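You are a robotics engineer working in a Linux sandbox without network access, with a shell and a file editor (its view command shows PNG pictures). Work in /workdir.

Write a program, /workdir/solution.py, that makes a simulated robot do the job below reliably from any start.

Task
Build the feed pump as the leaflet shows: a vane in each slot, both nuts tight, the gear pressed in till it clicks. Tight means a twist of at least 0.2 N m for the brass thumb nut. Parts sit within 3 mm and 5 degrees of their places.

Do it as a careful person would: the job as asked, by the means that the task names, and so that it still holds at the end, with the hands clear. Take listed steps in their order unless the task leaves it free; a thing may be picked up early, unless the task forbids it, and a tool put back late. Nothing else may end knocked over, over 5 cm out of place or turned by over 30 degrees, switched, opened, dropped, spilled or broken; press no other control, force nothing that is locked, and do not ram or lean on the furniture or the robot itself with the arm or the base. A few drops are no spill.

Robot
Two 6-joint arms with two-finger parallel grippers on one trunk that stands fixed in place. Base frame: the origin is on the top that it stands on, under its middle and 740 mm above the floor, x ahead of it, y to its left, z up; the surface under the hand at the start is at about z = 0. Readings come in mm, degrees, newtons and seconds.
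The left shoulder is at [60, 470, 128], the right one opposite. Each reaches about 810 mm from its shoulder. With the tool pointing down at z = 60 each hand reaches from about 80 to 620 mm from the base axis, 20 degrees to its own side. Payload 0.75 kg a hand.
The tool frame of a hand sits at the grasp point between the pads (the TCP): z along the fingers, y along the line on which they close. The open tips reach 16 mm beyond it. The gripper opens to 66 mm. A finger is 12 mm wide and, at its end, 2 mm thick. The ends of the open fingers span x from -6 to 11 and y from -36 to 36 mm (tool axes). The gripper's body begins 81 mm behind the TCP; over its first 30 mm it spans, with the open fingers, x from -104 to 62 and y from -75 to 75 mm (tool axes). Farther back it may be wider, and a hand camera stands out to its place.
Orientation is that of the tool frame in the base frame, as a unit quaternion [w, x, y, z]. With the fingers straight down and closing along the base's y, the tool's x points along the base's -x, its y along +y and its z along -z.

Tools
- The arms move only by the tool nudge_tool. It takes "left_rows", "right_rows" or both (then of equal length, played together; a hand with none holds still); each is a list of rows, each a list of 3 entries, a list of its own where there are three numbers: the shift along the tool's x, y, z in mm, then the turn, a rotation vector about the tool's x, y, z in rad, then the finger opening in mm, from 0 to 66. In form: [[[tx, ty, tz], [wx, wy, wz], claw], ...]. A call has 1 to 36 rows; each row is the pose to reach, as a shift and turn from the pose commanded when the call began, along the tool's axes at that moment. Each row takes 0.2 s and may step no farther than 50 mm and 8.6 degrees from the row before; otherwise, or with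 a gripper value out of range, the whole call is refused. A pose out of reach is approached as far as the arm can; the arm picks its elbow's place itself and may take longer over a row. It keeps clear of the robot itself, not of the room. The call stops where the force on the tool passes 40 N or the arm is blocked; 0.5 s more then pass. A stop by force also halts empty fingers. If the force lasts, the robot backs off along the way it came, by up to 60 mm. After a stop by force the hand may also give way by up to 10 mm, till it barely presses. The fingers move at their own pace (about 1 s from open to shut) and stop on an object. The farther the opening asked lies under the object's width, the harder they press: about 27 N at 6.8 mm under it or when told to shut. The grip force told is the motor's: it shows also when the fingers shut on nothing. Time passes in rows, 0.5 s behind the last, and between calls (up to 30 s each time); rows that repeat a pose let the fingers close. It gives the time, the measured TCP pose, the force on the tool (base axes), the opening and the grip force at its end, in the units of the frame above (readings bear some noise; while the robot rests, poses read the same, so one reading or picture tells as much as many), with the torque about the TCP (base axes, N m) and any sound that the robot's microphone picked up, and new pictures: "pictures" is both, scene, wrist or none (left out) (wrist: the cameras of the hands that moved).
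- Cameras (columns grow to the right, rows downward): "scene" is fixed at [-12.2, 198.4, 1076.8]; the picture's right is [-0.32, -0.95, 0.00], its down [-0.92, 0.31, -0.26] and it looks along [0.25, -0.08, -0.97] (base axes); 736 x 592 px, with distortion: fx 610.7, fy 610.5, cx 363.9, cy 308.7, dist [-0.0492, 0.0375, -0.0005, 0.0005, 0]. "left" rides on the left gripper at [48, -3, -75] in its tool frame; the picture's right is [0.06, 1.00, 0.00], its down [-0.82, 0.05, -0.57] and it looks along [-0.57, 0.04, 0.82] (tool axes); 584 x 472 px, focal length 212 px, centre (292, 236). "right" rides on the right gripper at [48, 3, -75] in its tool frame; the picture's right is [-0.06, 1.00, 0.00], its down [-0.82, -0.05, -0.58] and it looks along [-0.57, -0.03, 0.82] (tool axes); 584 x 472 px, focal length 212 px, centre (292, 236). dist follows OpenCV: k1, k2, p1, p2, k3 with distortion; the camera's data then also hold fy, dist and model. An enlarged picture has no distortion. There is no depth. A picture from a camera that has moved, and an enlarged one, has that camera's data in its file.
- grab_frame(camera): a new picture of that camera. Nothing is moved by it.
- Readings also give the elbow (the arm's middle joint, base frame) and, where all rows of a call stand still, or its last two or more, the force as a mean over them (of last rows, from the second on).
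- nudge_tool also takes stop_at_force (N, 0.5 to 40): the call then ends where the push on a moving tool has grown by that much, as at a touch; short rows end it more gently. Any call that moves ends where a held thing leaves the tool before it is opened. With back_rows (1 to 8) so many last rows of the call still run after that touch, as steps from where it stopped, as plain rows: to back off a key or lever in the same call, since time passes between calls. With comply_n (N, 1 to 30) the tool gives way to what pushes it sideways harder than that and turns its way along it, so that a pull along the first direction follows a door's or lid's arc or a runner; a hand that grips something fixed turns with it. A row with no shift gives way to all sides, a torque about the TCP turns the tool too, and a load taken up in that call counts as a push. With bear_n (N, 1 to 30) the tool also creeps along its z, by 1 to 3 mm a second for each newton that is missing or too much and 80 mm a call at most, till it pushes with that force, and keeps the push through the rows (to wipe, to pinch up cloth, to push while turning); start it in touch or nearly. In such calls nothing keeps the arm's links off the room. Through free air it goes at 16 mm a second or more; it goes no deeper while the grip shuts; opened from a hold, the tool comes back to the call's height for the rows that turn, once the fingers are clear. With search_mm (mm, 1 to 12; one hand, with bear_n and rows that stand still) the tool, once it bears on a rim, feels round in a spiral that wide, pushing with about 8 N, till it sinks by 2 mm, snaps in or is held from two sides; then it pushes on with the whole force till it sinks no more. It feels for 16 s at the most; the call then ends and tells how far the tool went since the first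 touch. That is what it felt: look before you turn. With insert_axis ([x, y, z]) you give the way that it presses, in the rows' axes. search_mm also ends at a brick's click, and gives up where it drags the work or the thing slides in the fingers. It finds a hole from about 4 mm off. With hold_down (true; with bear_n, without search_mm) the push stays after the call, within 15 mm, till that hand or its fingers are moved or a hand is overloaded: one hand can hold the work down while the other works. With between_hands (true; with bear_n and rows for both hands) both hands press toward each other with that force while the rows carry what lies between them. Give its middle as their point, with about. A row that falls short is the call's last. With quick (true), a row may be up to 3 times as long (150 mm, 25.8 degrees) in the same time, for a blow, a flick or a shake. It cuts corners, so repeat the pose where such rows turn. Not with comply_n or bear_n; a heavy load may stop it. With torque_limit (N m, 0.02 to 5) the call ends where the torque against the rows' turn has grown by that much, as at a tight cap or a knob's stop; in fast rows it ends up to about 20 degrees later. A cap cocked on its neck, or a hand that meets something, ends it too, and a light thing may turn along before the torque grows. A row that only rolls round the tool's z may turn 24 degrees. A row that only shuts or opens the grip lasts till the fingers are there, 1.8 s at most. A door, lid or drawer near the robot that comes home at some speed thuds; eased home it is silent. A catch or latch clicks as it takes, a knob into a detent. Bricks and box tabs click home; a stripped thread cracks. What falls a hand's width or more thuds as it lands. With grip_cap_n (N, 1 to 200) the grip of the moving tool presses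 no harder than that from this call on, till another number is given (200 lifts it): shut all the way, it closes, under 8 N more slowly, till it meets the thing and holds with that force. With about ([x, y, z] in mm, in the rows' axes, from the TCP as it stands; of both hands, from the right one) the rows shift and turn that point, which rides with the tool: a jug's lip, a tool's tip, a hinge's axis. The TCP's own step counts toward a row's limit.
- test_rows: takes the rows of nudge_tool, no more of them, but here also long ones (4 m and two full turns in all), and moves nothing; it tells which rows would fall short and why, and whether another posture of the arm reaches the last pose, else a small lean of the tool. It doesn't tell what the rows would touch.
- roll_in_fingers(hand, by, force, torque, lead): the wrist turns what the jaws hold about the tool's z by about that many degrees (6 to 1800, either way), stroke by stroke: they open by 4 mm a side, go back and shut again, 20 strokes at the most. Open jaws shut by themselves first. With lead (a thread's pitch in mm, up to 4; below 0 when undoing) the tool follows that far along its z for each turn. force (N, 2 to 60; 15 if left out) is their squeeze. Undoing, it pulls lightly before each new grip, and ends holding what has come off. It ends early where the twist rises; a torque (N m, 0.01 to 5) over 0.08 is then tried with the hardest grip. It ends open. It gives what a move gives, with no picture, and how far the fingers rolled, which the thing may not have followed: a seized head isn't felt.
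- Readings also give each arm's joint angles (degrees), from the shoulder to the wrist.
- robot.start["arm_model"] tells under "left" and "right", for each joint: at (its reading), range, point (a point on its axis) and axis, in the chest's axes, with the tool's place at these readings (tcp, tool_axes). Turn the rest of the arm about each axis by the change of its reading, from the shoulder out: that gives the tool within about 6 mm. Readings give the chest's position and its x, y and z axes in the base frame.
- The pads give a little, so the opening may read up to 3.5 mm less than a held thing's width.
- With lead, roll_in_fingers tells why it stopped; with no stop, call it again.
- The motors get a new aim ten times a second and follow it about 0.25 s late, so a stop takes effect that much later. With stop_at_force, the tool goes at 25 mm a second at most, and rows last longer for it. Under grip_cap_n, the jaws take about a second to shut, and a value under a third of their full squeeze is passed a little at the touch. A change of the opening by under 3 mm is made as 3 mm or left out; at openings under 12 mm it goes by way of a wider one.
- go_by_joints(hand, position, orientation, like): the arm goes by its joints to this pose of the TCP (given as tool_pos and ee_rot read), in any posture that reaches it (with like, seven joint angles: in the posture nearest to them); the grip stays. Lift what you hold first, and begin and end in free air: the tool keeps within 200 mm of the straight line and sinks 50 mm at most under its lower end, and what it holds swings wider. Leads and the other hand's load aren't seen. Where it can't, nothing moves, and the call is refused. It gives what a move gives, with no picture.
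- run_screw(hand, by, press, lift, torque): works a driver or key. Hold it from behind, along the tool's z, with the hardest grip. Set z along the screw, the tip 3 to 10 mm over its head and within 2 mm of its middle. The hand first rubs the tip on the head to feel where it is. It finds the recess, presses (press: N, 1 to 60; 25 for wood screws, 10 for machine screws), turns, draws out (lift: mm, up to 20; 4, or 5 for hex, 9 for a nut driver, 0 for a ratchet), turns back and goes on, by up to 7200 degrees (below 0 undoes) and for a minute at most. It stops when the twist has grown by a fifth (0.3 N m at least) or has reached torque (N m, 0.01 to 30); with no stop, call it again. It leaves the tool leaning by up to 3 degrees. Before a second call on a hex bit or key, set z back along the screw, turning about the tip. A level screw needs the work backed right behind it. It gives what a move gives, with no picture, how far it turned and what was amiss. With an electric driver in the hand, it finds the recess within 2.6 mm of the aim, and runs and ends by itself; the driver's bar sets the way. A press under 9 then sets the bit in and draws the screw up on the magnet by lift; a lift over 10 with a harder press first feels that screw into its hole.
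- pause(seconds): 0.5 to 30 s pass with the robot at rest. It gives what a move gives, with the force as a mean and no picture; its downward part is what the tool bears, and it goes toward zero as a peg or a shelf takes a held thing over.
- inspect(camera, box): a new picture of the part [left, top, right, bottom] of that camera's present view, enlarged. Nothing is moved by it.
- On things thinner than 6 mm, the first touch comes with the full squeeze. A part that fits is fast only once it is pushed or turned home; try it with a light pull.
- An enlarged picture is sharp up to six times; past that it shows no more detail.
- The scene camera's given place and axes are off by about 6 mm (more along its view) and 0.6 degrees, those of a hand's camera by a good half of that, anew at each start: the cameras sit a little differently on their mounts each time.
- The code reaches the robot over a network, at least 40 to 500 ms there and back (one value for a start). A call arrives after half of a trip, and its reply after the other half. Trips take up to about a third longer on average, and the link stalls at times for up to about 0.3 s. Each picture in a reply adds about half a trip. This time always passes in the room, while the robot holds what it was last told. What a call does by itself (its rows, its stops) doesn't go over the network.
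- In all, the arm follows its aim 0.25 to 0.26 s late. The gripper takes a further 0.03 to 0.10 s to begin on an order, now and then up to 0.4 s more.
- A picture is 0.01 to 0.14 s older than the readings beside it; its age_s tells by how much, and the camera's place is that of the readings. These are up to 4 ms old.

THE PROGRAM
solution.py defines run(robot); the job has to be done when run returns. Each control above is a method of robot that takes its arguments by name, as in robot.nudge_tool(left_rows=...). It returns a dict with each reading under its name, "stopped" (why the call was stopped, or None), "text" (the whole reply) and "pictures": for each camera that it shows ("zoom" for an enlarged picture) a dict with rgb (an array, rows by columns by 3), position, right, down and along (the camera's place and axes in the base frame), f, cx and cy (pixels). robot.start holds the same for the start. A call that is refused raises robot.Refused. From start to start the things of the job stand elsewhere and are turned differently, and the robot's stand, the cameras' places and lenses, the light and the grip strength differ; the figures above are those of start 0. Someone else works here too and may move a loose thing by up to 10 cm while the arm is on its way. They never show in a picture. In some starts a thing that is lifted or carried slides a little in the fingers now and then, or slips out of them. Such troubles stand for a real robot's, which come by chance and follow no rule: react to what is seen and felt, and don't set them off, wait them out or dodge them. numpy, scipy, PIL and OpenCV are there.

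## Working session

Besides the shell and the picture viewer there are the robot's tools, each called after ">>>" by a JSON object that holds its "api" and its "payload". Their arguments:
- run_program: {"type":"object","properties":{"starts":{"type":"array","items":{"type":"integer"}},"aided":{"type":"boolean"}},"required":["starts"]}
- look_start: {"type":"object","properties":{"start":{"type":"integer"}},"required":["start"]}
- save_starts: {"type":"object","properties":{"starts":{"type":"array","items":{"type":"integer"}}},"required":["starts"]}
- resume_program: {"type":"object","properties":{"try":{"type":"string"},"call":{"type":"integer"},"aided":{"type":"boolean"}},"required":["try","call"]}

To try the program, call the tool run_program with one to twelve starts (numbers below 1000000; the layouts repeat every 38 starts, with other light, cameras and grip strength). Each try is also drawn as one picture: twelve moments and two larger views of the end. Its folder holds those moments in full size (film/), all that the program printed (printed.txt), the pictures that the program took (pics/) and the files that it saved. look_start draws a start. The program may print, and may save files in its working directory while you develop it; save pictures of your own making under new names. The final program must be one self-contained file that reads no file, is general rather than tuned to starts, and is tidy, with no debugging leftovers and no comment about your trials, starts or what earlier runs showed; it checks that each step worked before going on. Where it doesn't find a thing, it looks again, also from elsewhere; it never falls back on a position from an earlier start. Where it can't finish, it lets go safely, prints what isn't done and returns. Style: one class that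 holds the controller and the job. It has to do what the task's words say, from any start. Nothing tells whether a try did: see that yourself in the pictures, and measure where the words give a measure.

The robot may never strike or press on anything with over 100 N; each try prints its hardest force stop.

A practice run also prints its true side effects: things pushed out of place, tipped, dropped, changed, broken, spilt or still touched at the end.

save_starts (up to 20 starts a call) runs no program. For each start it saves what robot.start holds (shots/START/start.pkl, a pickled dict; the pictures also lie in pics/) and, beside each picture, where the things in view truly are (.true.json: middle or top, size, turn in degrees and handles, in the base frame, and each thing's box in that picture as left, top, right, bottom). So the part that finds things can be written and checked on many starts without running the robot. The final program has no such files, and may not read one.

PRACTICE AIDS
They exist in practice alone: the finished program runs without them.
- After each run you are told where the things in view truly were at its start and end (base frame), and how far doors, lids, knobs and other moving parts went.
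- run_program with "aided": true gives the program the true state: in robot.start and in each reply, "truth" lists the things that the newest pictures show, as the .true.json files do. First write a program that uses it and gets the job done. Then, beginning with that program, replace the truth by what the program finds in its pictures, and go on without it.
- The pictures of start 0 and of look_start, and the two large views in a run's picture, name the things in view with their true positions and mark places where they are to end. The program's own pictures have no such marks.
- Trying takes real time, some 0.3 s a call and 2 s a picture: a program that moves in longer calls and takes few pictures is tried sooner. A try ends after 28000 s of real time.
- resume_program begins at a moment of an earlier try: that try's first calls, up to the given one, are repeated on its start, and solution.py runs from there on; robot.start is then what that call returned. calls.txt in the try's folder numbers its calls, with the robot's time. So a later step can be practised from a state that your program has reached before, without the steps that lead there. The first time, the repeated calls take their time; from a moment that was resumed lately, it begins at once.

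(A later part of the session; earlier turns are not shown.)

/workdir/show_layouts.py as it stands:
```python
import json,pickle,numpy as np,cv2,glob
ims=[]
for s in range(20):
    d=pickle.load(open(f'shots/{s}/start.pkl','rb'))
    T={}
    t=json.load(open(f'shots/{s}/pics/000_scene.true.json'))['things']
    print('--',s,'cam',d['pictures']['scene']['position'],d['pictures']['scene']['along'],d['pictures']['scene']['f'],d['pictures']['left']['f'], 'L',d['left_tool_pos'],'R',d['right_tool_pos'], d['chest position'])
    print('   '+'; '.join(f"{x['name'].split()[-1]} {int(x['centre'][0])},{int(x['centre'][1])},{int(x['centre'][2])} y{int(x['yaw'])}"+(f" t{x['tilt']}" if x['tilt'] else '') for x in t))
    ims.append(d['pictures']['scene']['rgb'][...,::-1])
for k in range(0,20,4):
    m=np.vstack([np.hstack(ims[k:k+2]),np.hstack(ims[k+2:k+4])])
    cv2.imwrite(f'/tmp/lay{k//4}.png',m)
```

```bash
cd /workdir; ls -R runs/004_start1; cat runs/004_start1/printed.txt | cut -c1-600 | head -30; cat runs/004_start1/calls.txt; sed -i 's/range(20)/range(20,38)/; s/range(0,20,4)/range(0,16,4)/; s/lay{k/layb{k/' show_layouts.py; python3 show_layouts.py
cat > mos.py <<'E'
import sys,cv2,numpy as np
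out=sys.argv[1]; cols=int(sys.argv[2]); W=int(sys.argv[3]); fs=sys.argv[4:]
ims=[]
for f in fs:
    im=cv2.imread(f); h,w=im.shape[:2]; H=int(W*0.81); s=min(W/w,H/h)
    im=cv2.resize(im,(int(w*s),int(h*s)),interpolation=cv2.INTER_AREA if s<1 else cv2.INTER_CUBIC)
    c=np.zeros((H,W,3),np.uint8); c[:im.shape[0],:im.shape[1]]=im
    cv2.putText(c,f.split('/')[-1][:-4],(4,16),0,0.5,(0,255,255),1); ims.append(c)
while len(ims)%cols: ims.append(np.zeros_like(ims[0]))
cv2.imwrite(out,np.vstack([np.hstack(ims[i:i+cols]) for i in range(0,len(ims),cols)]))
E
python3 mos.py /tmp/a.png 2 736 $(ls runs/004_start1/pics/*zoom*.png | head -5);python3 mos.py /tmp/b.png 3 600 $(ls runs/004_start1/pics/*zoom*.png | tail -6)
```

```text
runs/004_start1:
calls.txt
film
film.png
pics
printed.txt
solution.py

runs/004_start1/film:
00_0s.png
01_0s.png
02_0s.png
03_0s.png
04_0s.png
05_0s.png
06_2s.png
07_2s.png
08_2s.png
09_2s.png
10_2s.png
11_2s.png

runs/004_start1/pics:
000_left.json
000_left.png
000_right.json
000_right.png
000_scene.json
000_scene.png
001_zoom.json
001_zoom.png
002_zoom.json
002_zoom.png
003_zoom.json
003_zoom.png
004_zoom.json
004_zoom.png
005_zoom.json
005_zoom.png
006_zoom.json
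006_zoom.png
007_zoom.json
007_zoom.png
008_zoom.json
008_zoom.png
009_zoom.json
009_zoom.png
010_zoom.json
010_zoom.png
011_zoom.json
011_zoom.png
['Refused', 'start']
dict_keys(['stopped', 'text', 't', 'left_tool_pos', 'left_ee_rot', 'left_ft_force', 'left_wrist_torque', 'left_gripper_width', 'left_grasp_force', 'left_joint angles', 'left_elbow', 'right_tool_pos', 'right_ee_rot', 'right_ft_force', 'right_wrist_torque', 'right_gripper_width', 'right_grasp_force', 'right_joint angles', 'right_elbow', 'chest position', 'chest axes', 'truth', 'pictures', 'arm_model'])
4.81 times; it has an f, cx and cy of its own 0.8328609466552734 {'position': array([ 63.3, -98.3, 941.1]), 'right': array([ 0.6059, -0.7956,  0.    ]), 'down': array([-0.7557, -0.5755, -0.3127]), 'along': array([ 0.2487,  0.1894, -0.9499]), 'f': 2996.7, 'cx': 120.0, 'cy': 1500.2, 'age_s': 0.045, 'rgb': (589, 736, 3)}
4.80 times; it has an f, cx and cy of its own 0.7726960182189941 {'position': array([ 63.3, -98.3, 941.1]), 'right': array([ 0.6059, -0.7956,  0.    ]), 'down': array([-0.7557, -0.5755, -0.3127]), 'along': array([ 0.2487,  0.1894, -0.9499]), 'f': 2990.4, 'cx': -363.8, 'cy': 1353.2, 'age_s': 0.051, 'rgb': (589, 736, 3)}
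4.82 times; it has an f, cx and cy of its own 0.7114861011505127 {'position': array([ 63.3, -98.3, 941.1]), 'right': array([ 0.6059, -0.7956,  0.    ]), 'down': array([-0.7557, -0.5755, -0.3127]), 'along': array([ 0.2487,  0.1894, -0.9499]), 'f': 3000.9, 'cx': -584.4, 'cy': 1113.7, 'age_s': 0.035, 'rgb': (589, 736, 3)}
4.47 times; it has an f, cx and cy of its own 0.7347886562347412 {'position': array([ 63.3, -98.3, 941.1]), 'right': array([ 0.6059, -0.7956,  0.    ]), 'down': array([-0.7557, -0.5755, -0.3127]), 'along': array([ 0.2487,  0.1894, -0.9499]), 'f': 2787.4, 'cx': 272.9, 'cy': 1120.6, 'age_s': 0.041, 'rgb': (589, 736, 3)}
4.48 times; it has an f, cx and cy of its own 0.722893476486206 {'position': array([ 63.3, -98.3, 941.1]), 'right': array([ 0.6059, -0.7956,  0.    ]), 'down': array([-0.7557, -0.5755, -0.3127]), 'along': array([ 0.2487,  0.1894, -0.9499]), 'f': 2791.0, 'cx': -110.1, 'cy': 896.5, 'age_s': 0.048, 'rgb': (589, 736, 3)}
dict_keys(['stopped', 'text', '9.18 times; it has an f, cx and cy of its own', 'truth', 'pictures'])
[{'name': 'feed pump block', 'centre': [300.0, 100.0, 41.0], 'size': [164.0, 72.0, 82.0], 'yaw': -90.0, 'tilt': 0, 'foot_top_z': [0.0, 82.0]}, {'name': 'bronze wear plate', 'centre': [393.0, 257.0, 15.0], 'size': [96.0, 56.0, 5.0], 'yaw': -91.0, 'tilt': 0, 'foot_top_z': [12.0, 17.0]}, {'name': 'pump liner', 'centre': [248.0, 299.0, 10.0], 'size': [96.0, 56.0, 20.0], 'yaw': -87.0, 'tilt': 0, 'foot_top_z': [0.0, 20.0]}, {'name': 'pump rotor', 'centre': [437.0, 132.0, 20.0], 'size': [42.0, 42.0, 39.0], 'yaw': 56.0, 'tilt': 0, 'foot_top_z': [0.0, 39.0]}, {'name': 'pump vane', 'centre': [434.0, -12
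1 0.1 s inspect
2 0.2 s inspect
3 0.4 s inspect
4 0.5 s inspect
5 0.7 s inspect
6 0.8 s inspect
7 1.0 s inspect
8 1.1 s inspect
9 1.3 s inspect
10 1.4 s inspect
11 1.6 s inspect
-- 20 cam [  38.5  133.1 1012.8] [ 0.26   -0.0908 -0.9613] 613.2 212.5 L [332.4, 122.9, 260.5] R [312.7, -166.8, 272.0] [-0.1, -0.2, 128.1]
   block 196,80,41 y55; plate 300,260,15 y-98; liner 345,96,10 y-177; rotor 490,-134,20 y55; vane 167,-112,10 y109; vane 363,-2,10 y-88; vane 305,-36,10 y50; vane 99,-80,10 y-92; cover 60,256,5 y87; nut 228,-51,8 y-166; nut 425,-309,8 y-166; gear 27,-178,21 y12; rack 370,-150,13 y-90; rack 290,-150,6 y-90; rest 300,260,6 y-98; leaflet 589,148,133 y-80
-- 21 cam [  12.8  -63.1 1168.8] [ 0.2074  0.0403 -0.9774] 582.9 212.5 L [305.9, 322.0, 321.9] R [395.8, -470.0, 204.7] [-0.0, 0.2, 128.1]
   block 248,341,41 y52; plate 429,390,15 y-122; liner 401,252,10 y-58; rotor 159,-10,20 y69; vane 98,355,10 y-162; vane 358,-84,10 y-79; vane 331,-114,10 y75; vane 460,122,10 y-31; cover 314,536,5 y150; nut 119,146,8 y74; nut 41,153,8 y-67; gear 225,-44,21 y-142; nozzle 275,-550,121 y-90; leaflet 569,-550,133 y-90; tray 275,-365,13 y-90; nozzle 275,-700,27 y-90
-- 22 cam [-38.9  11.3 938.5] [ 0.3549  0.0295 -0.9345] 648.5 212.5 L [325.7, 140.0, 221.8] R [321.6, -148.1, 223.0] [0.0, 0.1, 127.9]
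   block 361,130,41 y175; plate 378,253,15 y-82; liner 271,314,10 y11; rotor 331,33,20 y-40; vane 212,-102,10 y176; vane 211,96,10 y52; vane 233,-153,10 y-17; vane 229,2,10 y103; cover 113,-56,5 y-44; nut 240,-35,8 y-80; nut 331,-270,8 y81; gear 196,-212,21 y142; rack 370,-150,13 y-90; rack 290,-150,6 y-90; rest 378,253,6 y-82; leaflet 615,38,133 y-102
-- 23 cam [-274.2 -547.1  398.3] [ 0.6831  0.6656 -0.3004] 767.8 212.5 L [361.7, 211.2, 221.9] R [337.9, -106.2, 221.0] [0.0, -0.2, 128.0]
   block 334,86,41 y-95; plate 334,245,15 y-88; liner 201,343,10 y31; rotor 439,-216,20 y-77; vane 132,-92,10 y0; vane 431,-23,10 y135; vane 250,-46,10 y-11; vane 436,6,10 y16; cover 93,112,5 y-141; nut 254,172,8 y82; nut 217,-107,8 y70; gear 438,158,21 y68; rack 370,-150,13 y-90; rest 334,245,6 y-88; rack 290,-150,6 y-90; leaflet 617,-23,133 y-89
-- 24 cam [-183.2  308.  1326.1] [ 0.3439 -0.1615 -0.925 ] 767.8 212.5 L [351.6, 226.9, 222.6] R [343.5, -85.3, 220.9] [-0.1, 0.2, 128.1]
   block 335,132,41 y127; plate 360,294,15 y-109; liner 224,363,10 y-121; rotor 166,-175,20 y106; vane 341,0,10 y142; vane 214,121,10 y-89; vane 296,7,10 y103; vane 434,-161,10 y58; cover 151,240,5 y-147; nut 175,11,8 y-43; nut 552,-112,8 y116; gear 116,-8,21 y33; rack 370,-100,13 y-90; rack 290,-100,6 y-90; rest 360,294,6 y-109; leaflet 561,198,133 y-93
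-- 25 cam [   2.8  109.2 1029.5] [ 0.1567 -0.1115 -0.9813] 504.7 212.5 L [302.2, 185.2, 249.3] R [283.2, -65.2, 273.1] [0.1, -0.2, 128.1]
   block 128,239,41 y171; plate 412,187,15 y-96; liner 231,118,10 y57; rotor 247,-6,20 y-67; vane 173,-8,10 y144; vane 251,-185,10 y120; vane 318,-53,10 y-147; vane 350,-1,10 y-164; cover 181,351,5 y26; nut 354,-276,8 y-101; nut 186,-187,8 y-154; gear 422,-41,21 y-94; rest 412,187,6 y-96; rack 290,-150,6 y-90; rack 370,-150,13 y-90; leaflet 597,135,133 y-86
-- 26 cam [ -2.4 -24.4 965.7] [ 0.3164  0.1777 -0.9318] 666.5 212.5 L [377.3, 304.8, 272.3] R [351.6, -43.8, 220.9] [-0.1, 0.1, 128.1]
   block 192,148,41 y33; plate 414,344,15 y-79; liner 305,303,10 y117; rotor 422,144,20 y94; vane 285,-161,10 y-176; vane 443,-154,10 y153; vane 224,32,10 y-94; vane 199,-105,10 y-122; cover 117,269,5 y-177; nut 434,-65,8 y-136; nut 350,164,8 y-35; gear 114,-51,21 y-147; rack 370,-50,13 y-90; rack 290,-50,6 y-90; rest 414,344,6 y-79; leaflet 609,131,133 y-99
-- 27 cam [  93.1 -118.  1010.8] [ 0.1176  0.1445 -0.9825] 510.5 212.5 L [336.7, 111.7, 222.0] R [364.5, -205.1, 223.0] [0.1, -0.0, 128.0]
   block 163,43,41 y73; plate 306,266,15 y-128; liner 165,217,10 y16; rotor 122,-175,20 y-45; vane 419,-69,10 y-7; vane 288,-11,10 y-146; cover 361,83,5 y-19; nut 480,95,8 y173; nut 304,171,8 y44; gear 279,42,21 y-168; rack 370,-150,13 y-90; rack 290,-150,6 y-90; rest 306,266,6 y-128; leaflet 626,76,133 y-92; tray 275,-565,13 y-90
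-- 28 cam [-483.1 -376.7  445.9] [ 0.7877  0.5079 -0.3485] 767.8 212.5 L [317.9, 156.7, 222.7] R [329.2, -130.6, 223.0] [-0.1, -0.0, 127.8]
   block 352,85,41 y176; plate 374,332,15 y-77; liner 151,187,10 y-153; rotor 219,-107,20 y-55; vane 449,-12,10 y13; vane 40,-68,10 y128; vane 306,20,10 y-118; vane 229,-13,10 y111; cover 252,422,5 y134; nut 90,1,8 y16; nut 448,-58,8 y142; gear 155,101,21 y-103; rack 370,-100,13 y-90; rack 290,-100,6 y-90; rest 374,332,6 y-77; leaflet 611,12,133 y-95
-- 29 cam [-436.2 -372.9  602.2] [ 0.6963  0.489  -0.5254] 716.7 212.5 L [360.2, 213.2, 223.4] R [269.7, -106.6, 282.8] [-0.0, -0.0, 128.1]
   block 353,104,41 y-25; plate 371,278,15 y-121; liner 381,-19,10 y-177; rotor 161,132,20 y-167; vane 220,-76,10 y10; vane 180,71,10 y102; vane 178,-162,10 y-101; vane 201,35,10 y-59; cover 107,229,5 y4; nut 163,-120,8 y103; nut 129,-256,8 y-82; gear 441,-168,21 y63; rest 371,278,6 y-121; rack 290,-150,6 y-90; leaflet 606,137,133 y-103; rack 370,-150,13 y-90
-- 30 cam [-150.    15.4  991.7] [ 0.4625  0.0554 -0.8849] 767.8 212.5 L [373.0, 189.6, 221.2] R [326.2, -137.6, 271.5] [-0.0, 0.0, 127.9]
   block 300,50,41 y-90; plate 454,262,15 y-103; liner 286,343,10 y110; rotor 121,43,20 y-89; vane 262,168,10 y-57; vane 222,85,10 y169; vane 122,-43,10 y-64; vane 424,98,10 y-61; cover 207,197,5 y-88; nut 160,-44,8 y-151; nut 406,-252,8 y-81; gear 388,-19,21 y2; rest 454,262,6 y-103; rack 370,-150,13 y-90; rack 290,-150,6 y-90; leaflet 594,-66,133 y-100
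-- 31 cam [ -98.9   31.9 1022.7] [ 0.2922 -0.0561 -0.9547] 634.5 212.5 L [318.9, 155.1, 267.7] R [322.1, -146.4, 222.4] [-0.1, -0.3, 128.0]
   block 168,292,41 y163; plate 342,158,15 y-71; liner 318,61,10 y0; rotor 370,-288,20 y-60; vane 422,97,10 y-76; vane 248,-142,10 y20; vane 220,13,10 y149; vane 194,-122,10 y-22; cover 186,136,5 y-69; nut 152,-291,8 y122; nut 301,-279,8 y177; gear 111,0,21 y-44; rack 370,-150,13 y-90; rack 290,-150,6 y-90; rest 342,158,6 y-71; leaflet 582,68,133 y-87
-- 32 cam [ -53.   -82.7 1134.5] [ 0.2633  0.0604 -0.9628] 589.6 212.5 L [316.1, 483.6, 245.8] R [395.9, -470.8, 204.3] [-0.1, 0.0, 127.8]
   block 91,232,41 y0; plate 358,388,15 y-98; liner 382,220,10 y89; rotor 312,75,20 y167; vane 204,95,10 y-34; vane 179,-16,10 y-90; vane 389,18,10 y105; vane 332,157,10 y-80; cover 259,288,5 y-93; nut 240,162,8 y34; nut 417,-101,8 y-33; gear 237,-232,21 y117; leaflet 519,-650,133 y-90; tray 225,-465,13 y-90; rest 358,388,6 y-98; leaflet 569,178,133 y-93
-- 33 cam [ -24.3 -291.5  960.2] [ 0.1972  0.2216 -0.955 ] 656.9 212.5 L [352.8, 33.8, 220.6] R [343.6, -358.4, 287.6] [-0.1, -0.1, 128.0]
   block 264,-28,41 y177; plate 313,231,15 y-80; liner 108,283,10 y161; rotor 175,-143,20 y18; vane 165,37,10 y44; vane 132,-262,10 y152; vane 161,-287,10 y2; vane 281,-101,10 y52; cover 159,161,5 y-111; nut 305,49,8 y-94; nut 282,-336,8 y105; gear 249,121,21 y-119; leaflet 543,-25,133 y-95; rest 313,231,6 y-80; rack 320,-200,13 y-90; rack 240,-200,6 y-90
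-- 34 cam [-197.  -392.1  695.7] [ 0.4814  0.5905 -0.6477] 708.8 212.5 L [365.3, 281.6, 251.0] R [344.6, -81.3, 221.4] [-0.1, 0.1, 128.0]
   block 404,128,41 y107; plate 433,345,15 y-62; liner 198,191,10 y-76; rotor 150,79,20 y-148; vane 447,-24,10 y-157; vane 316,287,10 y-174; vane 249,23,10 y132; vane 63,-41,10 y-148; cover 302,367,5 y128; nut 438,-100,8 y-75; nut 292,144,8 y178; gear 304,66,21 y137; rack 370,-50,13 y-90; rack 290,-50,6 y-90; rest 433,345,6 y-62; leaflet 606,129,133 y-88
-- 35 cam [-57.8 241.1 969.5] [ 0.3269 -0.2092 -0.9216] 737.9 212.5 L [429.1, 310.8, 222.6] R [341.7, -92.6, 221.3] [0.0, 0.2, 127.9]
   block 319,171,41 y45; plate 331,346,15 y-62; liner 145,252,10 y78; rotor 368,-185,20 y178; vane 117,-131,10 y-19; vane 243,21,10 y-13; vane 436,99,10 y93; vane 326,55,10 y135; cover 158,114,5 y71; nut 137,22,8 y-45; nut 428,-88,8 y115; gear 240,-208,21 y-153; rack 370,-50,13 y-90; rack 290,-50,6 y-90; rest 331,346,6 y-62; leaflet 569,65,133 y-89
-- 36 cam [278.3 801.3 772. ] [-0.0792 -0.7098 -0.6999] 595.6 212.5 L [295.3, 195.4, 297.5] R [332.2, -123.9, 261.8] [-0.0, 0.1, 128.0]
   block 81,139,41 y93; plate 323,367,15 y-129; liner 310,101,10 y-67; rotor 486,-194,20 y-21; vane 233,75,10 y-161; vane 365,262,10 y157; vane 210,123,10 y134; vane 297,-143,10 y-121; cover 122,335,5 y-6; nut 202,-69,8 y56; nut 217,215,8 y148; gear 141,9,21 y-68; rack 370,-50,13 y-90; rack 290,-50,6 y-90; rest 323,367,6 y-129; leaflet 609,169,133 y-107
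-- 37 cam [-354.2 -532.6  529.1] [ 0.6699  0.5934 -0.4461] 761.2 212.5 L [333.8, 119.1, 221.0] R [325.3, -140.0, 272.9] [0.1, -0.0, 128.0]
   block 286,94,41 y-87; plate 389,160,15 y-112; liner 320,370,10 y-103; rotor 158,-12,20 y-9; vane 157,-249,10 y8; vane 419,50,10 y108; vane 232,-109,10 y-56; vane 187,-174,10 y-167; cover 191,326,5 y126; nut 367,-19,8 y106; nut 153,158,8 y73; gear 446,-238,21 y-66; rest 389,160,6 y-112; rack 370,-150,13 y-90; rack 290,-150,6 y-90; leaflet 594,25,133 y-94
```

View /tmp/a.png

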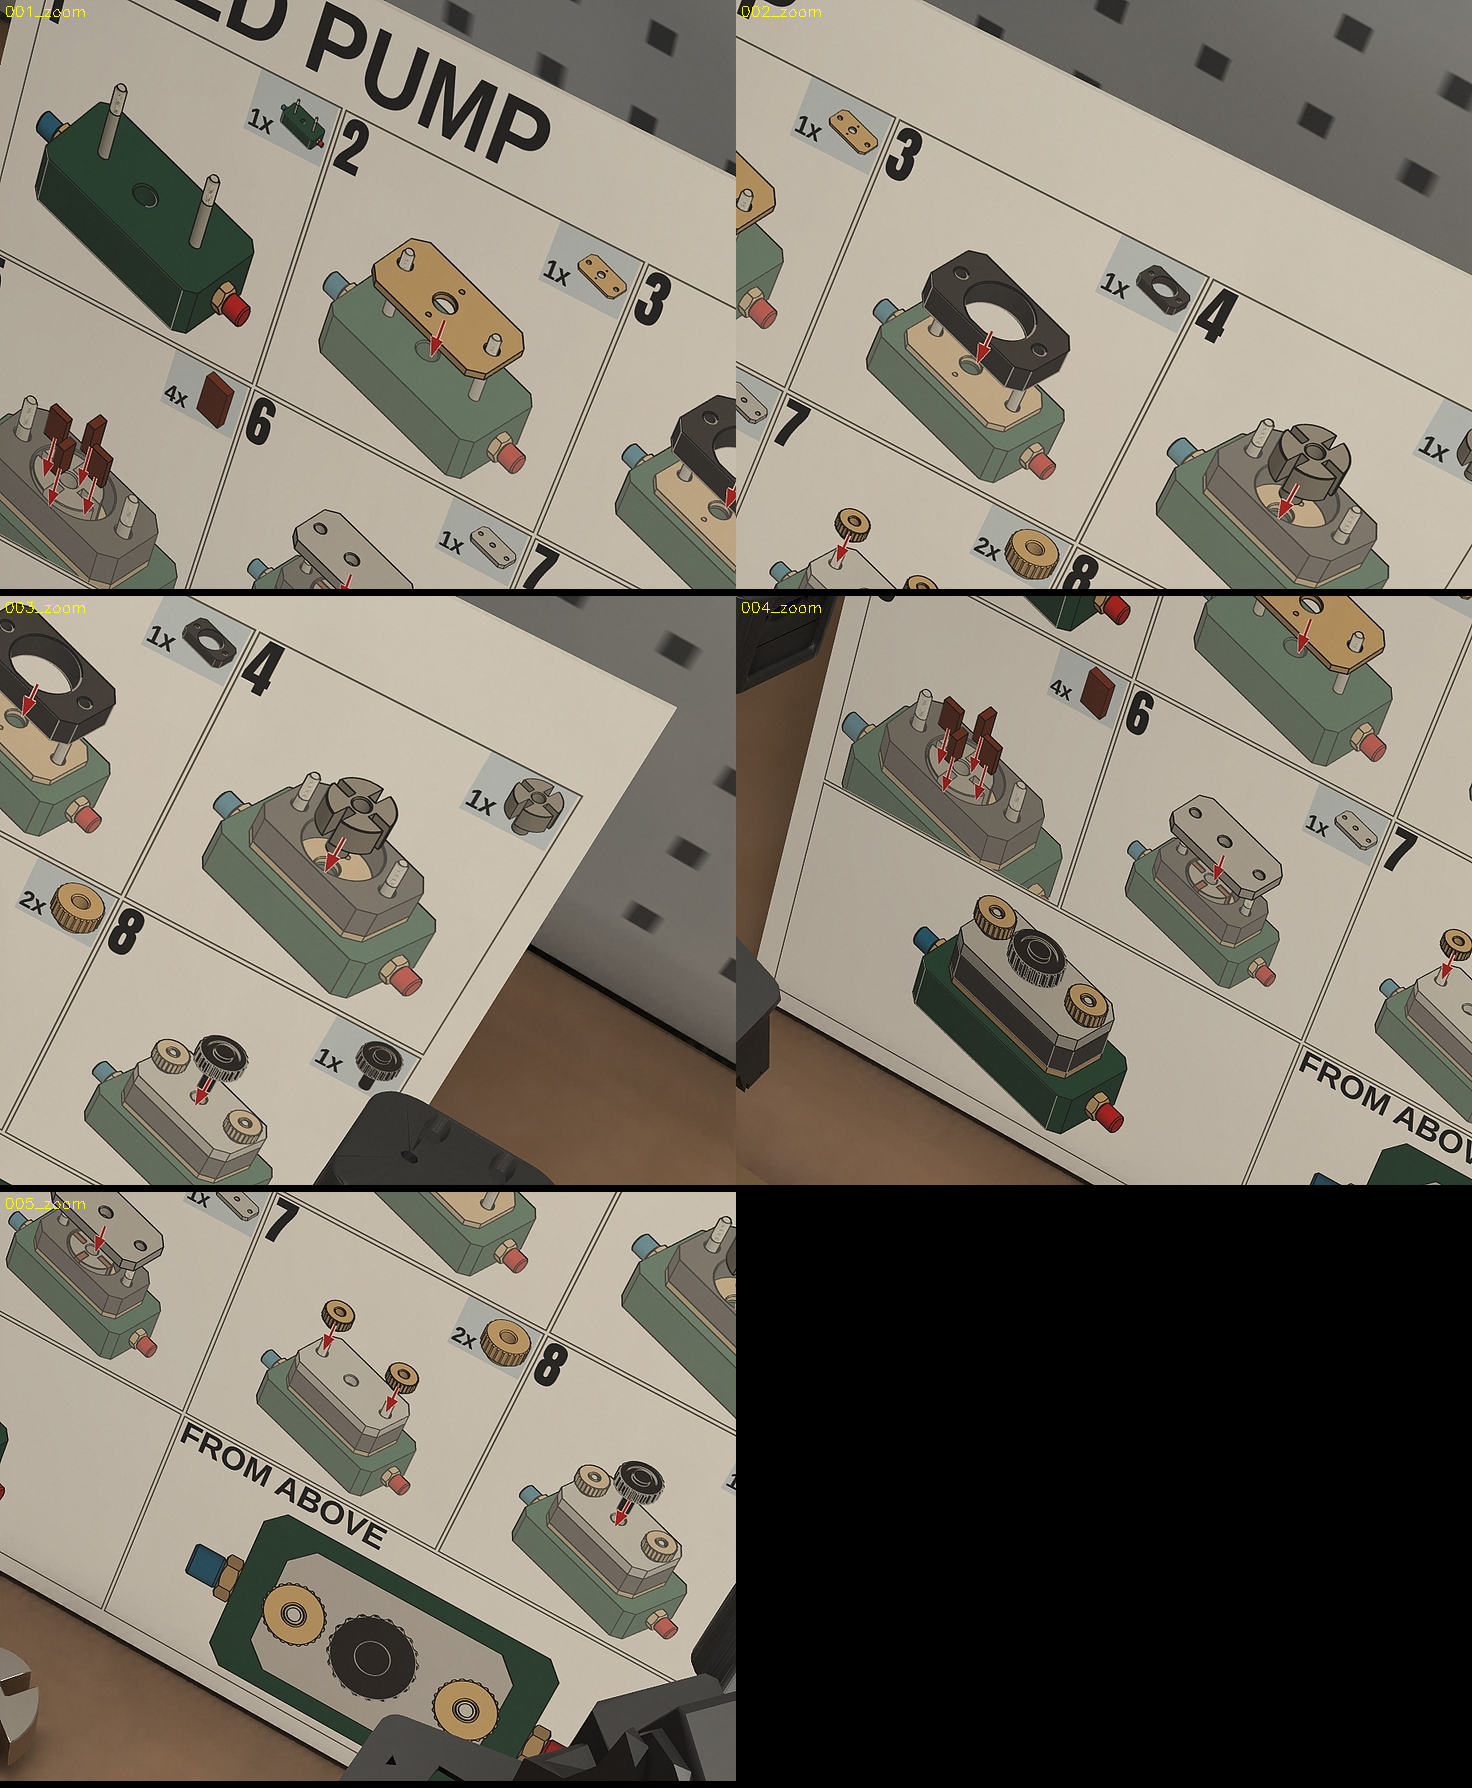

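View /tmp/b.png

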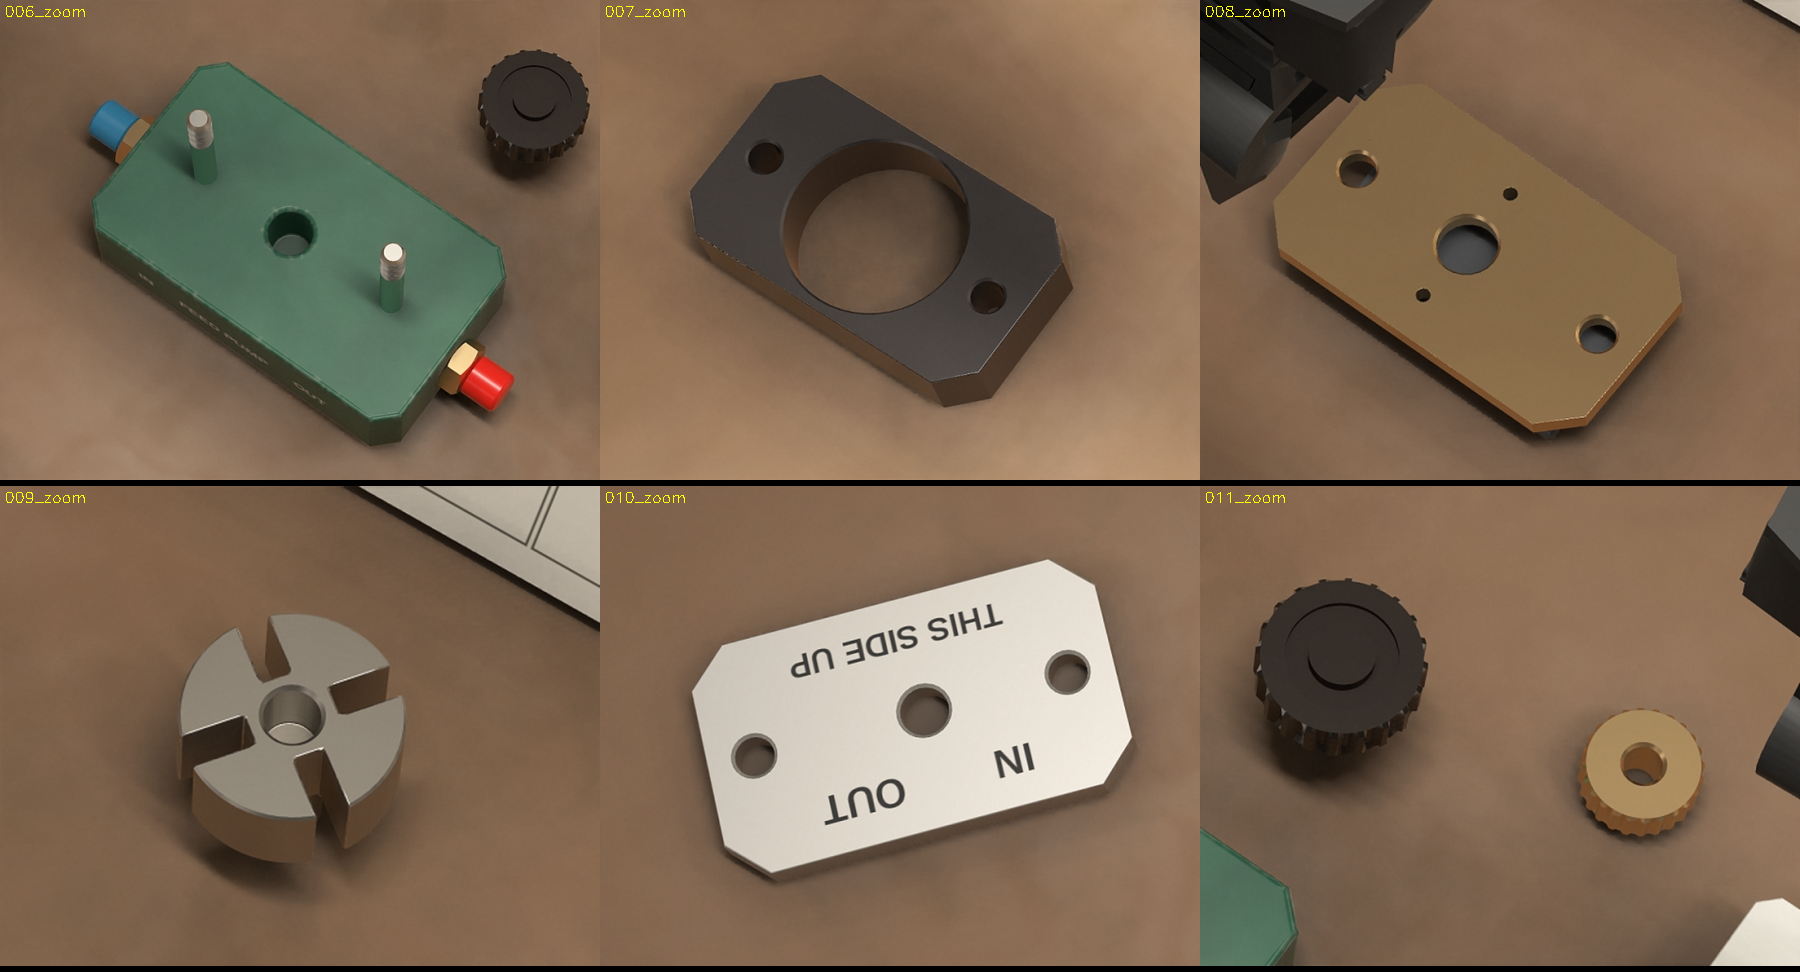

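```bash
cd /workdir; mkdir -p dev; cat > dev/util.py <<'E'
import json,numpy as np,cv2
from scipy.spatial.transform import Rotation as Rot
def load(path):
    if path.endswith('.png'): path=path[:-4]
    c=json.load(open(path+'.json'))
    c={k:(np.array(v,float) if isinstance(v,list) else v) for k,v in c.items()}
    c['rgb']=cv2.imread(path+'.png')[...,::-1].copy()
    return c
def camR(c):
    R=np.array([c['right'],c['down'],c['along']]).T
    u,s,vt=np.linalg.svd(R); return u@vt
def proj(c,P):
    q=(np.asarray(P,float)-c['position'])@camR(c)
    x=q[...,0]/q[...,2]; y=q[...,1]/q[...,2]
    if 'dist' in c:
        k1,k2,p1,p2,k3=c['dist']; r=x*x+y*y; g=1+k1*r+k2*r*r+k3*r**3
        x,y=x*g+2*p1*x*y+p2*(r+2*x*x),y*g+p1*(r+2*y*y)+2*p2*x*y
    return np.stack([c['f']*x+c['cx'],c.get('fy',c['f'])*y+c['cy']],-1)
def rect(c,centre,yaw,z,half=(70,45),res=0.125):
    xs=np.arange(-half[0],half[0],res); ys=np.arange(half[1],-half[1],-res)
    X,Y=np.meshgrid(xs,ys); a=np.radians(yaw)
    P=np.stack([centre[0]+X*np.cos(a)-Y*np.sin(a),centre[1]+X*np.sin(a)+Y*np.cos(a),np.full_like(X,z)],-1)
    uv=proj(c,P).astype(np.float32)
    return cv2.remap(c['rgb'],uv[...,0],uv[...,1],cv2.INTER_CUBIC)
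def save(p,rgb): cv2.imwrite(p,np.ascontiguousarray(rgb[...,::-1]))
E
cat > /tmp/m.py <<'E'
import sys; sys.path.insert(0,'/workdir/dev')
from util import *
d='/workdir/runs/004_start1/pics/'
out=[]
for f,cen,yaw,z in [('006',(300,100),-90,30),('007',(248,299),-87,20),('008',(393,257),-91,17),('010',(139,159),141,10)]:
    c=load(d+f+'_zoom'); im=rect(c,cen,yaw,z,(90,55),0.2)
    for x in range(0,900,50): cv2.line(im,(x,0),(x,550),(0,255,255) if x==450 else (90,90,90),1)
    for y in range(25,550,50): cv2.line(im,(0,y),(900,y),(0,255,255) if y==275 else (90,90,90),1)
    out.append(im)
save('/tmp/a.png',np.vstack([np.hstack(out[:2]),np.hstack(out[2:])]))
E
python3 /tmp/m.py
```

```text
(no output)
```

View /tmp/a.png

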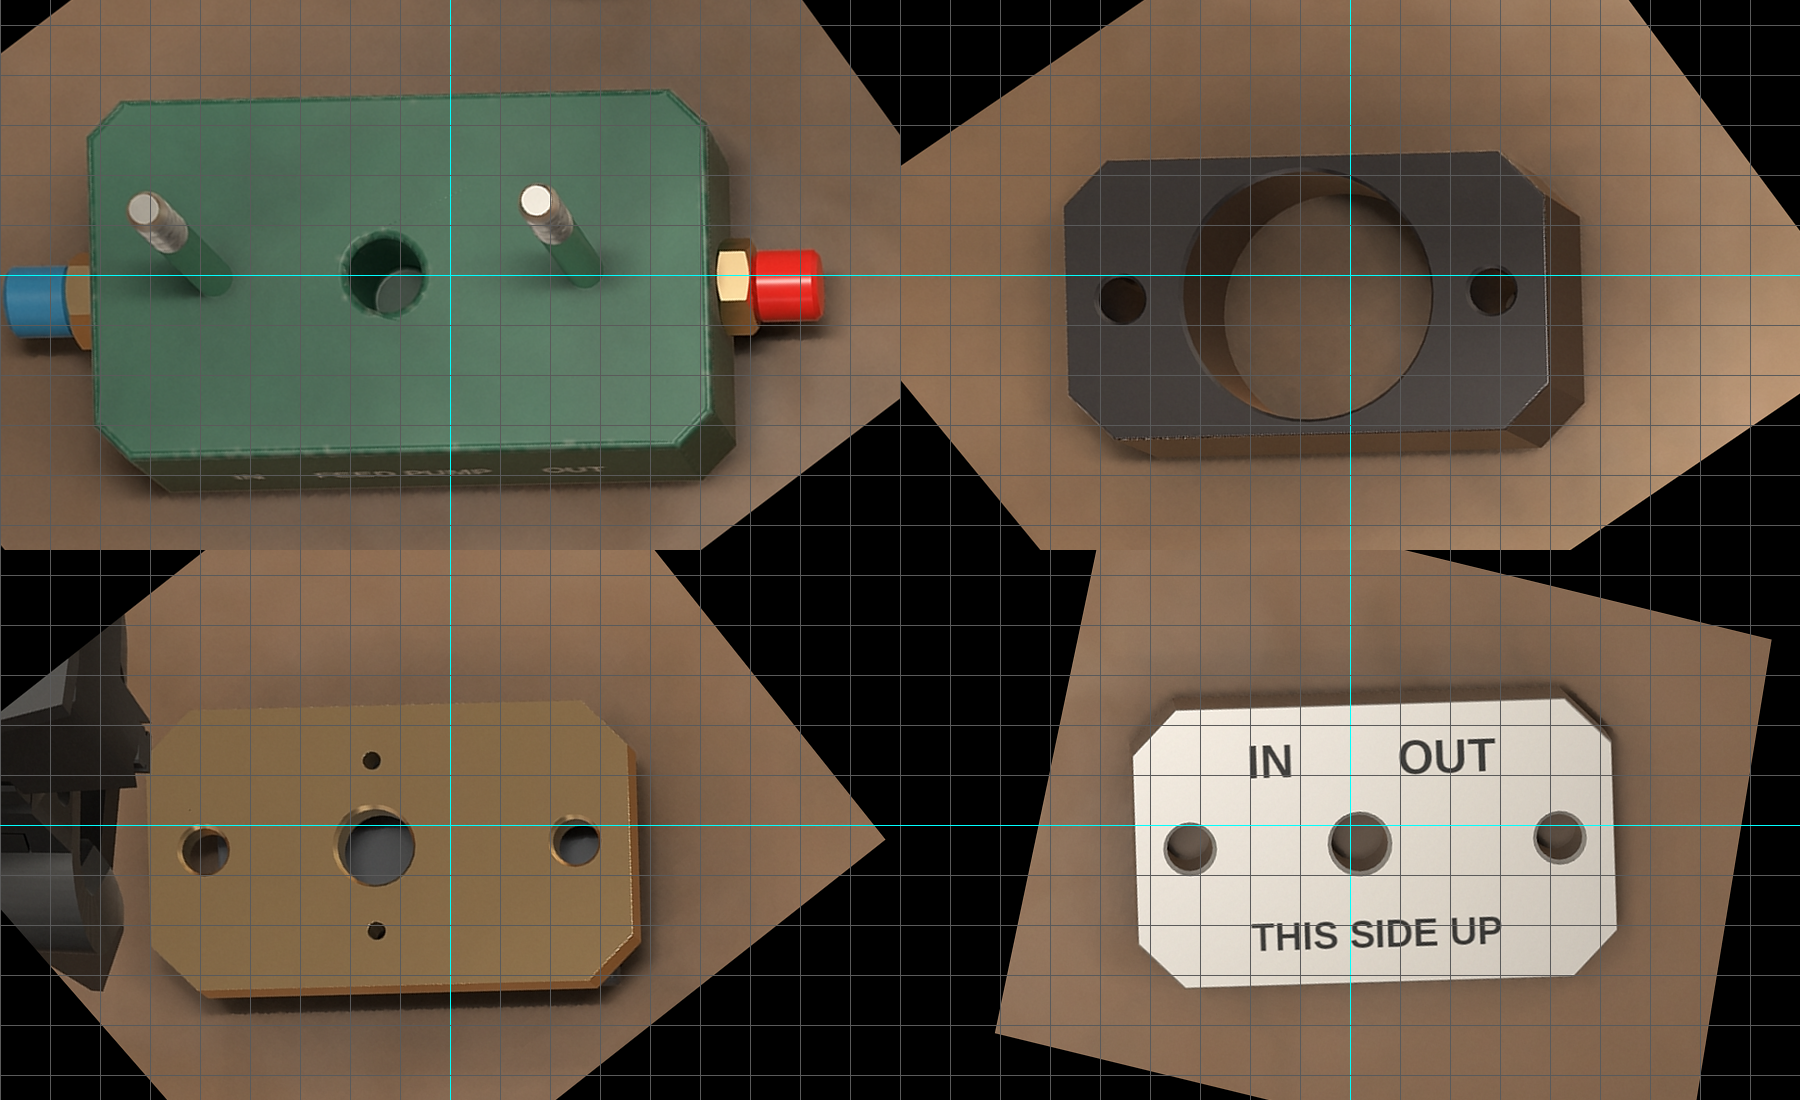

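```bash
cd /workdir; cat > dev/arm0.py <<'E'
import numpy as np, pickle
from scipy.spatial.transform import Rotation as Rot
def q2R(q): return Rot.from_quat([q[1],q[2],q[3],q[0]]).as_matrix()
def down(yaw,tilt=0):
    return Rot.from_euler('z',yaw,degrees=True).as_matrix()@np.diag([-1.,1,-1])@Rot.from_euler('y',tilt,degrees=True).as_matrix()
class A:
    def __init__(s,robot):
        s.robot=robot; s.r=robot.start; s.cmd={}; s.claw={}; s.log=[]
        for h in ('left','right'):
            s.cmd[h]=s.pose(h); s.claw[h]=66.
    def pose(s,h): return np.array(s.r[h+'_tool_pos'],float),q2R(s.r[h+'_ee_rot'])
    def rows(s,h,poses,claw=None):
        p0,R0=s.cmd[h]
        if claw is not None: s.claw[h]=claw
        return [[list(map(float,R0.T@(p-p0))),list(map(float,Rot.from_matrix(R0.T@R).as_rotvec())),float(s.claw[h])] for p,R in poses]
    def play(s,h,poses,claw=None,**k):
        s.r=s.robot.nudge_tool(**{h+'_rows':s.rows(h,poses,claw)},**k)
        s.cmd[h]=poses[-1]
        s.log.append(dict(h=h,cmd=s.cmd[h],r={k:v for k,v in s.r.items() if k not in('pictures','truth')}))
        return s.r
    def go(s,h,p,R=None,claw=None,step=25,hold=0,**k):
        p0,R0=s.cmd[h]; p=np.array(p,float); R=R0 if R is None else R
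        w=Rot.from_matrix(R0.T@R).as_rotvec()
        n=int(max(1,np.ceil(np.linalg.norm(p-p0)/step),np.ceil(np.degrees(np.linalg.norm(w))/8)))
        return s.play(h,[(p0+(p-p0)*t,R0@Rot.from_rotvec(w*t).as_matrix()) for t in np.arange(1,n+1)/n]+[(p,R)]*hold,claw,**k)
    def err(s,h,tag=''):
        p,R=s.pose(h); pc,Rc=s.cmd[h]
        print(tag,'t',s.r['t'],'cmd',pc.round(1),'err',(p-pc).round(1),np.degrees(Rot.from_matrix(R@Rc.T).as_rotvec()).round(2),'F',s.r[h+'_ft_force'],s.r['stopped'] or '')
    def dump(s): pickle.dump(s.log,open('log.pkl','wb'))
E
cat > solution.py <<'E'
import sys; sys.path.insert(0,'/workdir/dev')
from arm0 import *
def run(robot):
    a=A(robot); h='left'
    r=a.go('right',[300,-300,250]); print(r['text'])
    r=a.go(h,[300,100,130],down(0),pictures='both'); a.err(h); print(r['text'])
    r=robot.pause(seconds=2); a.r=r; a.err(h)
    print(robot.test_rows(left_rows=[[[0,0,0],[0,0,0],66],[[-500,0,0],[0,0,0],66]])['text'])
    for ax in range(3):
        for d in [1]*6+[-1]*10+[1]*4:
            p=a.cmd[h][0].copy(); p[ax]+=d; a.go(h,p); a.err(h)
    for yaw in (0,-45,-90,-135,-90,0,45,90):
        a.go(h,[300,100,130],down(yaw),hold=1,pictures='wrist'); a.err(h,yaw)
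        robot.inspect(camera=h,box=[172,80,412,274])
    a.dump()
E
```

```text
(no output)
```

>>> {"api": "run_program", "payload": {"starts": [1]}}

```text
start 1: the program ran to its end; ended at 74 s after 80 calls; force stops 0; side effects: none; picture: runs/005_start1/film.png
truly, at the start (base frame, mm): feed pump block middle [300.0, 100.0, 41.0], turned -90.0 degrees; bronze wear plate middle [393.0, 257.0, 15.0], turned -91.0 degrees; pump liner middle [248.0, 299.0, 10.0], turned -87.0 degrees; pump rotor middle [437.0, 132.0, 20.0], turned 56.0 degrees; pump vane middle [434.0, -129.0, 10.0], turned -114.0 degrees; pump vane middle [163.0, -78.0, 10.0], turned -10.0 degrees; pump vane middle [215.0, 9.0, 10.0], turned 50.0 degrees; pump vane middle [48.0, 54.0, 10.0], turned -28.0 degrees; pump cover middle [139.0, 159.0, 5.0], turned 141.0 degrees; brass thumb nut middle [408.0, 3.0, 8.0], turned -41.0 degrees; brass thumb nut middle [233.0, -48.0, 8.0], turned -77.0 degrees; drive gear middle [381.0, 64.0, 21.0], turned -170.0 degrees; shaft rack middle [370.0, -100.0, 13.0], turned -90.0 degrees; vane rack middle [290.0, -100.0, 6.0], turned -90.0 degrees; plate rest middle [393.0, 257.0, 6.0], turned -91.0 degrees; leaflet middle [597.0, 129.0, 133.0], turned -86.0 degrees
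truly, at the end (base frame, mm): feed pump block middle [300.0, 100.0, 41.0], turned -90.0 degrees; bronze wear plate middle [393.0, 257.0, 15.0], turned -91.0 degrees; pump liner middle [248.0, 299.0, 10.0], turned -87.0 degrees; pump rotor middle [437.0, 132.0, 20.0], turned 56.0 degrees; pump vane middle [434.0, -129.0, 10.0], turned -114.0 degrees; pump vane middle [163.0, -78.0, 10.0], turned -10.0 degrees; pump vane middle [215.0, 9.0, 10.0], turned 50.0 degrees; pump vane middle [48.0, 54.0, 10.0], turned -28.0 degrees; pump cover middle [139.0, 159.0, 5.0], turned 141.0 degrees; brass thumb nut middle [408.0, 3.0, 8.0], turned -41.0 degrees; brass thumb nut middle [233.0, -48.0, 8.0], turned -77.0 degrees; drive gear middle [381.0, 64.0, 21.0], turned -170.0 degrees; plate rest middle [393.0, 257.0, 6.0], turned -91.0 degrees; vane rack middle [290.0, -100.0, 6.0], turned -90.0 degrees; shaft rack middle [370.0, -100.0, 13.0], turned -90.0 degrees; leaflet middle [597.0, 129.0, 133.0], turned -86.0 degrees
.11] F [0.7, -0.7, 0.2] 
 t 40.5 cmd [300. 100. 131.] err [-0.3 -1.7 -1.8] [0.23 0.11 0.11] F [-0.7, -0.5, 0.5] 
 t 41.3 cmd [300. 100. 132.] err [-0.2 -1.1 -2.8] [0.34 0.23 0.  ] F [-0.3, 0.8, -0.7] 
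 t 42.1 cmd [300. 100. 133.] err [ 0.  -0.5 -3.6] [0.34 0.23 0.  ] F [-0.7, -0.4, 0.1] 
 t 42.9 cmd [300. 100. 134.] err [-0.2 -0.2 -4.6] [0.34 0.23 0.11] F [-0.2, 0.4, -1.2] 
 t 43.7 cmd [300. 100. 135.] err [-0.6 -0.1 -5.6] [0.46 0.23 0.11] F [-0.9, 0.7, -1.2] 
 t 44.5 cmd [300. 100. 136.] err [-0.9  0.8 -6.4] [0.69 0.46 0.11] F [-1.6, 2.5, -2.0] 
 t 45.3 cmd [300. 100. 135.] err [-0.8  0.7 -5.1] [0.69 0.46 0.11] F [-0.3, -0.5, -0.2] 
 t 46.1 cmd [300. 100. 134.] err [-0.8  0.7 -4.1] [0.69 0.46 0.11] F [0.3, -0.7, 0.4] 
 t 46.9 cmd [300. 100. 133.] err [-0.8  0.6 -3. ] [0.69 0.46 0.11] F [0.2, -1.3, 0.7] 
 t 47.7 cmd [300. 100. 132.] err [-0.4  0.  -2.1] [0.46 0.34 0.11] F [1.2, -2.0, 0.9] 
 t 48.5 cmd [300. 100. 131.] err [-0.2 -0.3 -1.2] [0.46 0.23 0.11] F [0.9, -1.9, 0.6] 
 t 49.3 cmd [300. 100. 130.] err [ 0.  -0.5 -0.6] [0.34 0.23 0.11] F [1.5, -1.9, 0.8] 
 t 50.1 cmd [300. 100. 129.] err [ 0.  -0.4  0.1] [0.34 0.23 0.11] F [0.6, -2.0, 2.2] 
 t 50.9 cmd [300. 100. 128.] err [ 0.  -0.9  0.6] [0.23 0.11 0.11] F [1.8, -0.7, 1.2] 
 t 51.7 cmd [300. 100. 127.] err [ 0.2 -1.1  1.1] [0.11 0.   0.11] F [0.1, -1.8, 1.3] 
 t 52.5 cmd [300. 100. 126.] err [ 0.2 -0.6  1.2] [0.23 0.11 0.11] F [1.2, -2.0, 1.8] 
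 t 53.3 cmd [300. 100. 127.] err [ 0.2 -0.5  0. ] [0.23 0.11 0.11] F [1.5, -1.6, 1.7] 
 t 54.1 cmd [300. 100. 128.] err [ 0.2 -0.4 -1.2] [0.23 0.11 0.11] F [-0.1, -1.4, 0.9] 
 t 54.9 cmd [300. 100. 129.] err [ 0.1 -0.2 -2.1] [0.23 0.11 0.11] F [-0.8, 1.9, -1.0] 
 t 55.7 cmd [300. 100. 130.] err [-0.2  0.3 -3. ] [0.34 0.23 0.11] F [-1.1, 1.8, -1.4] 
0 t 56.7 cmd [300. 100. 130.] err [-0.2  0.3 -2.8] [0.34 0.23 0.11] F [-0.9, 0.8, -1.7] 
-45 t 59.0 cmd [300. 100. 130.] err [-0.1  0.5 -2.4] [0.6  0.25 0.23] F [-0.9, 0.6, 0.5] 
-90 t 61.1 cmd [300. 100. 130.] err [ 0.2  0.2 -2.4] [0.41 0.24 0.16] F [0.3, 0.2, 1.0] 
-135 t 63.3 cmd [300. 100. 130.] err [ 0.4  0.1 -2.4] [0.42 0.18 0.28] F [0.8, -1.0, 0.5] 
-90 t 65.5 cmd [300. 100. 130.] err [ 0.4  0.5 -2.5] [ 0.49  0.16 -0.4 ] F [0.2, -0.8, 0.8] 
0 t 69.0 cmd [300. 100. 130.] err [ 0.5  0.3 -2.4] [0.46 0.   0.11] F [0.9, -0.2, 0.1] 
45 t 71.2 cmd [300. 100. 130.] err [ 0.   0.3 -2.4] [ 0.42  0.18 -0.33] F [0.3, -0.6, 1.1] 
90 t 73.3 cmd [300. 100. 130.] err [ 0.4  0.5 -2.6] [ 0.57  0.08 -0.16] F [1.5, -0.9, 0.0]
```

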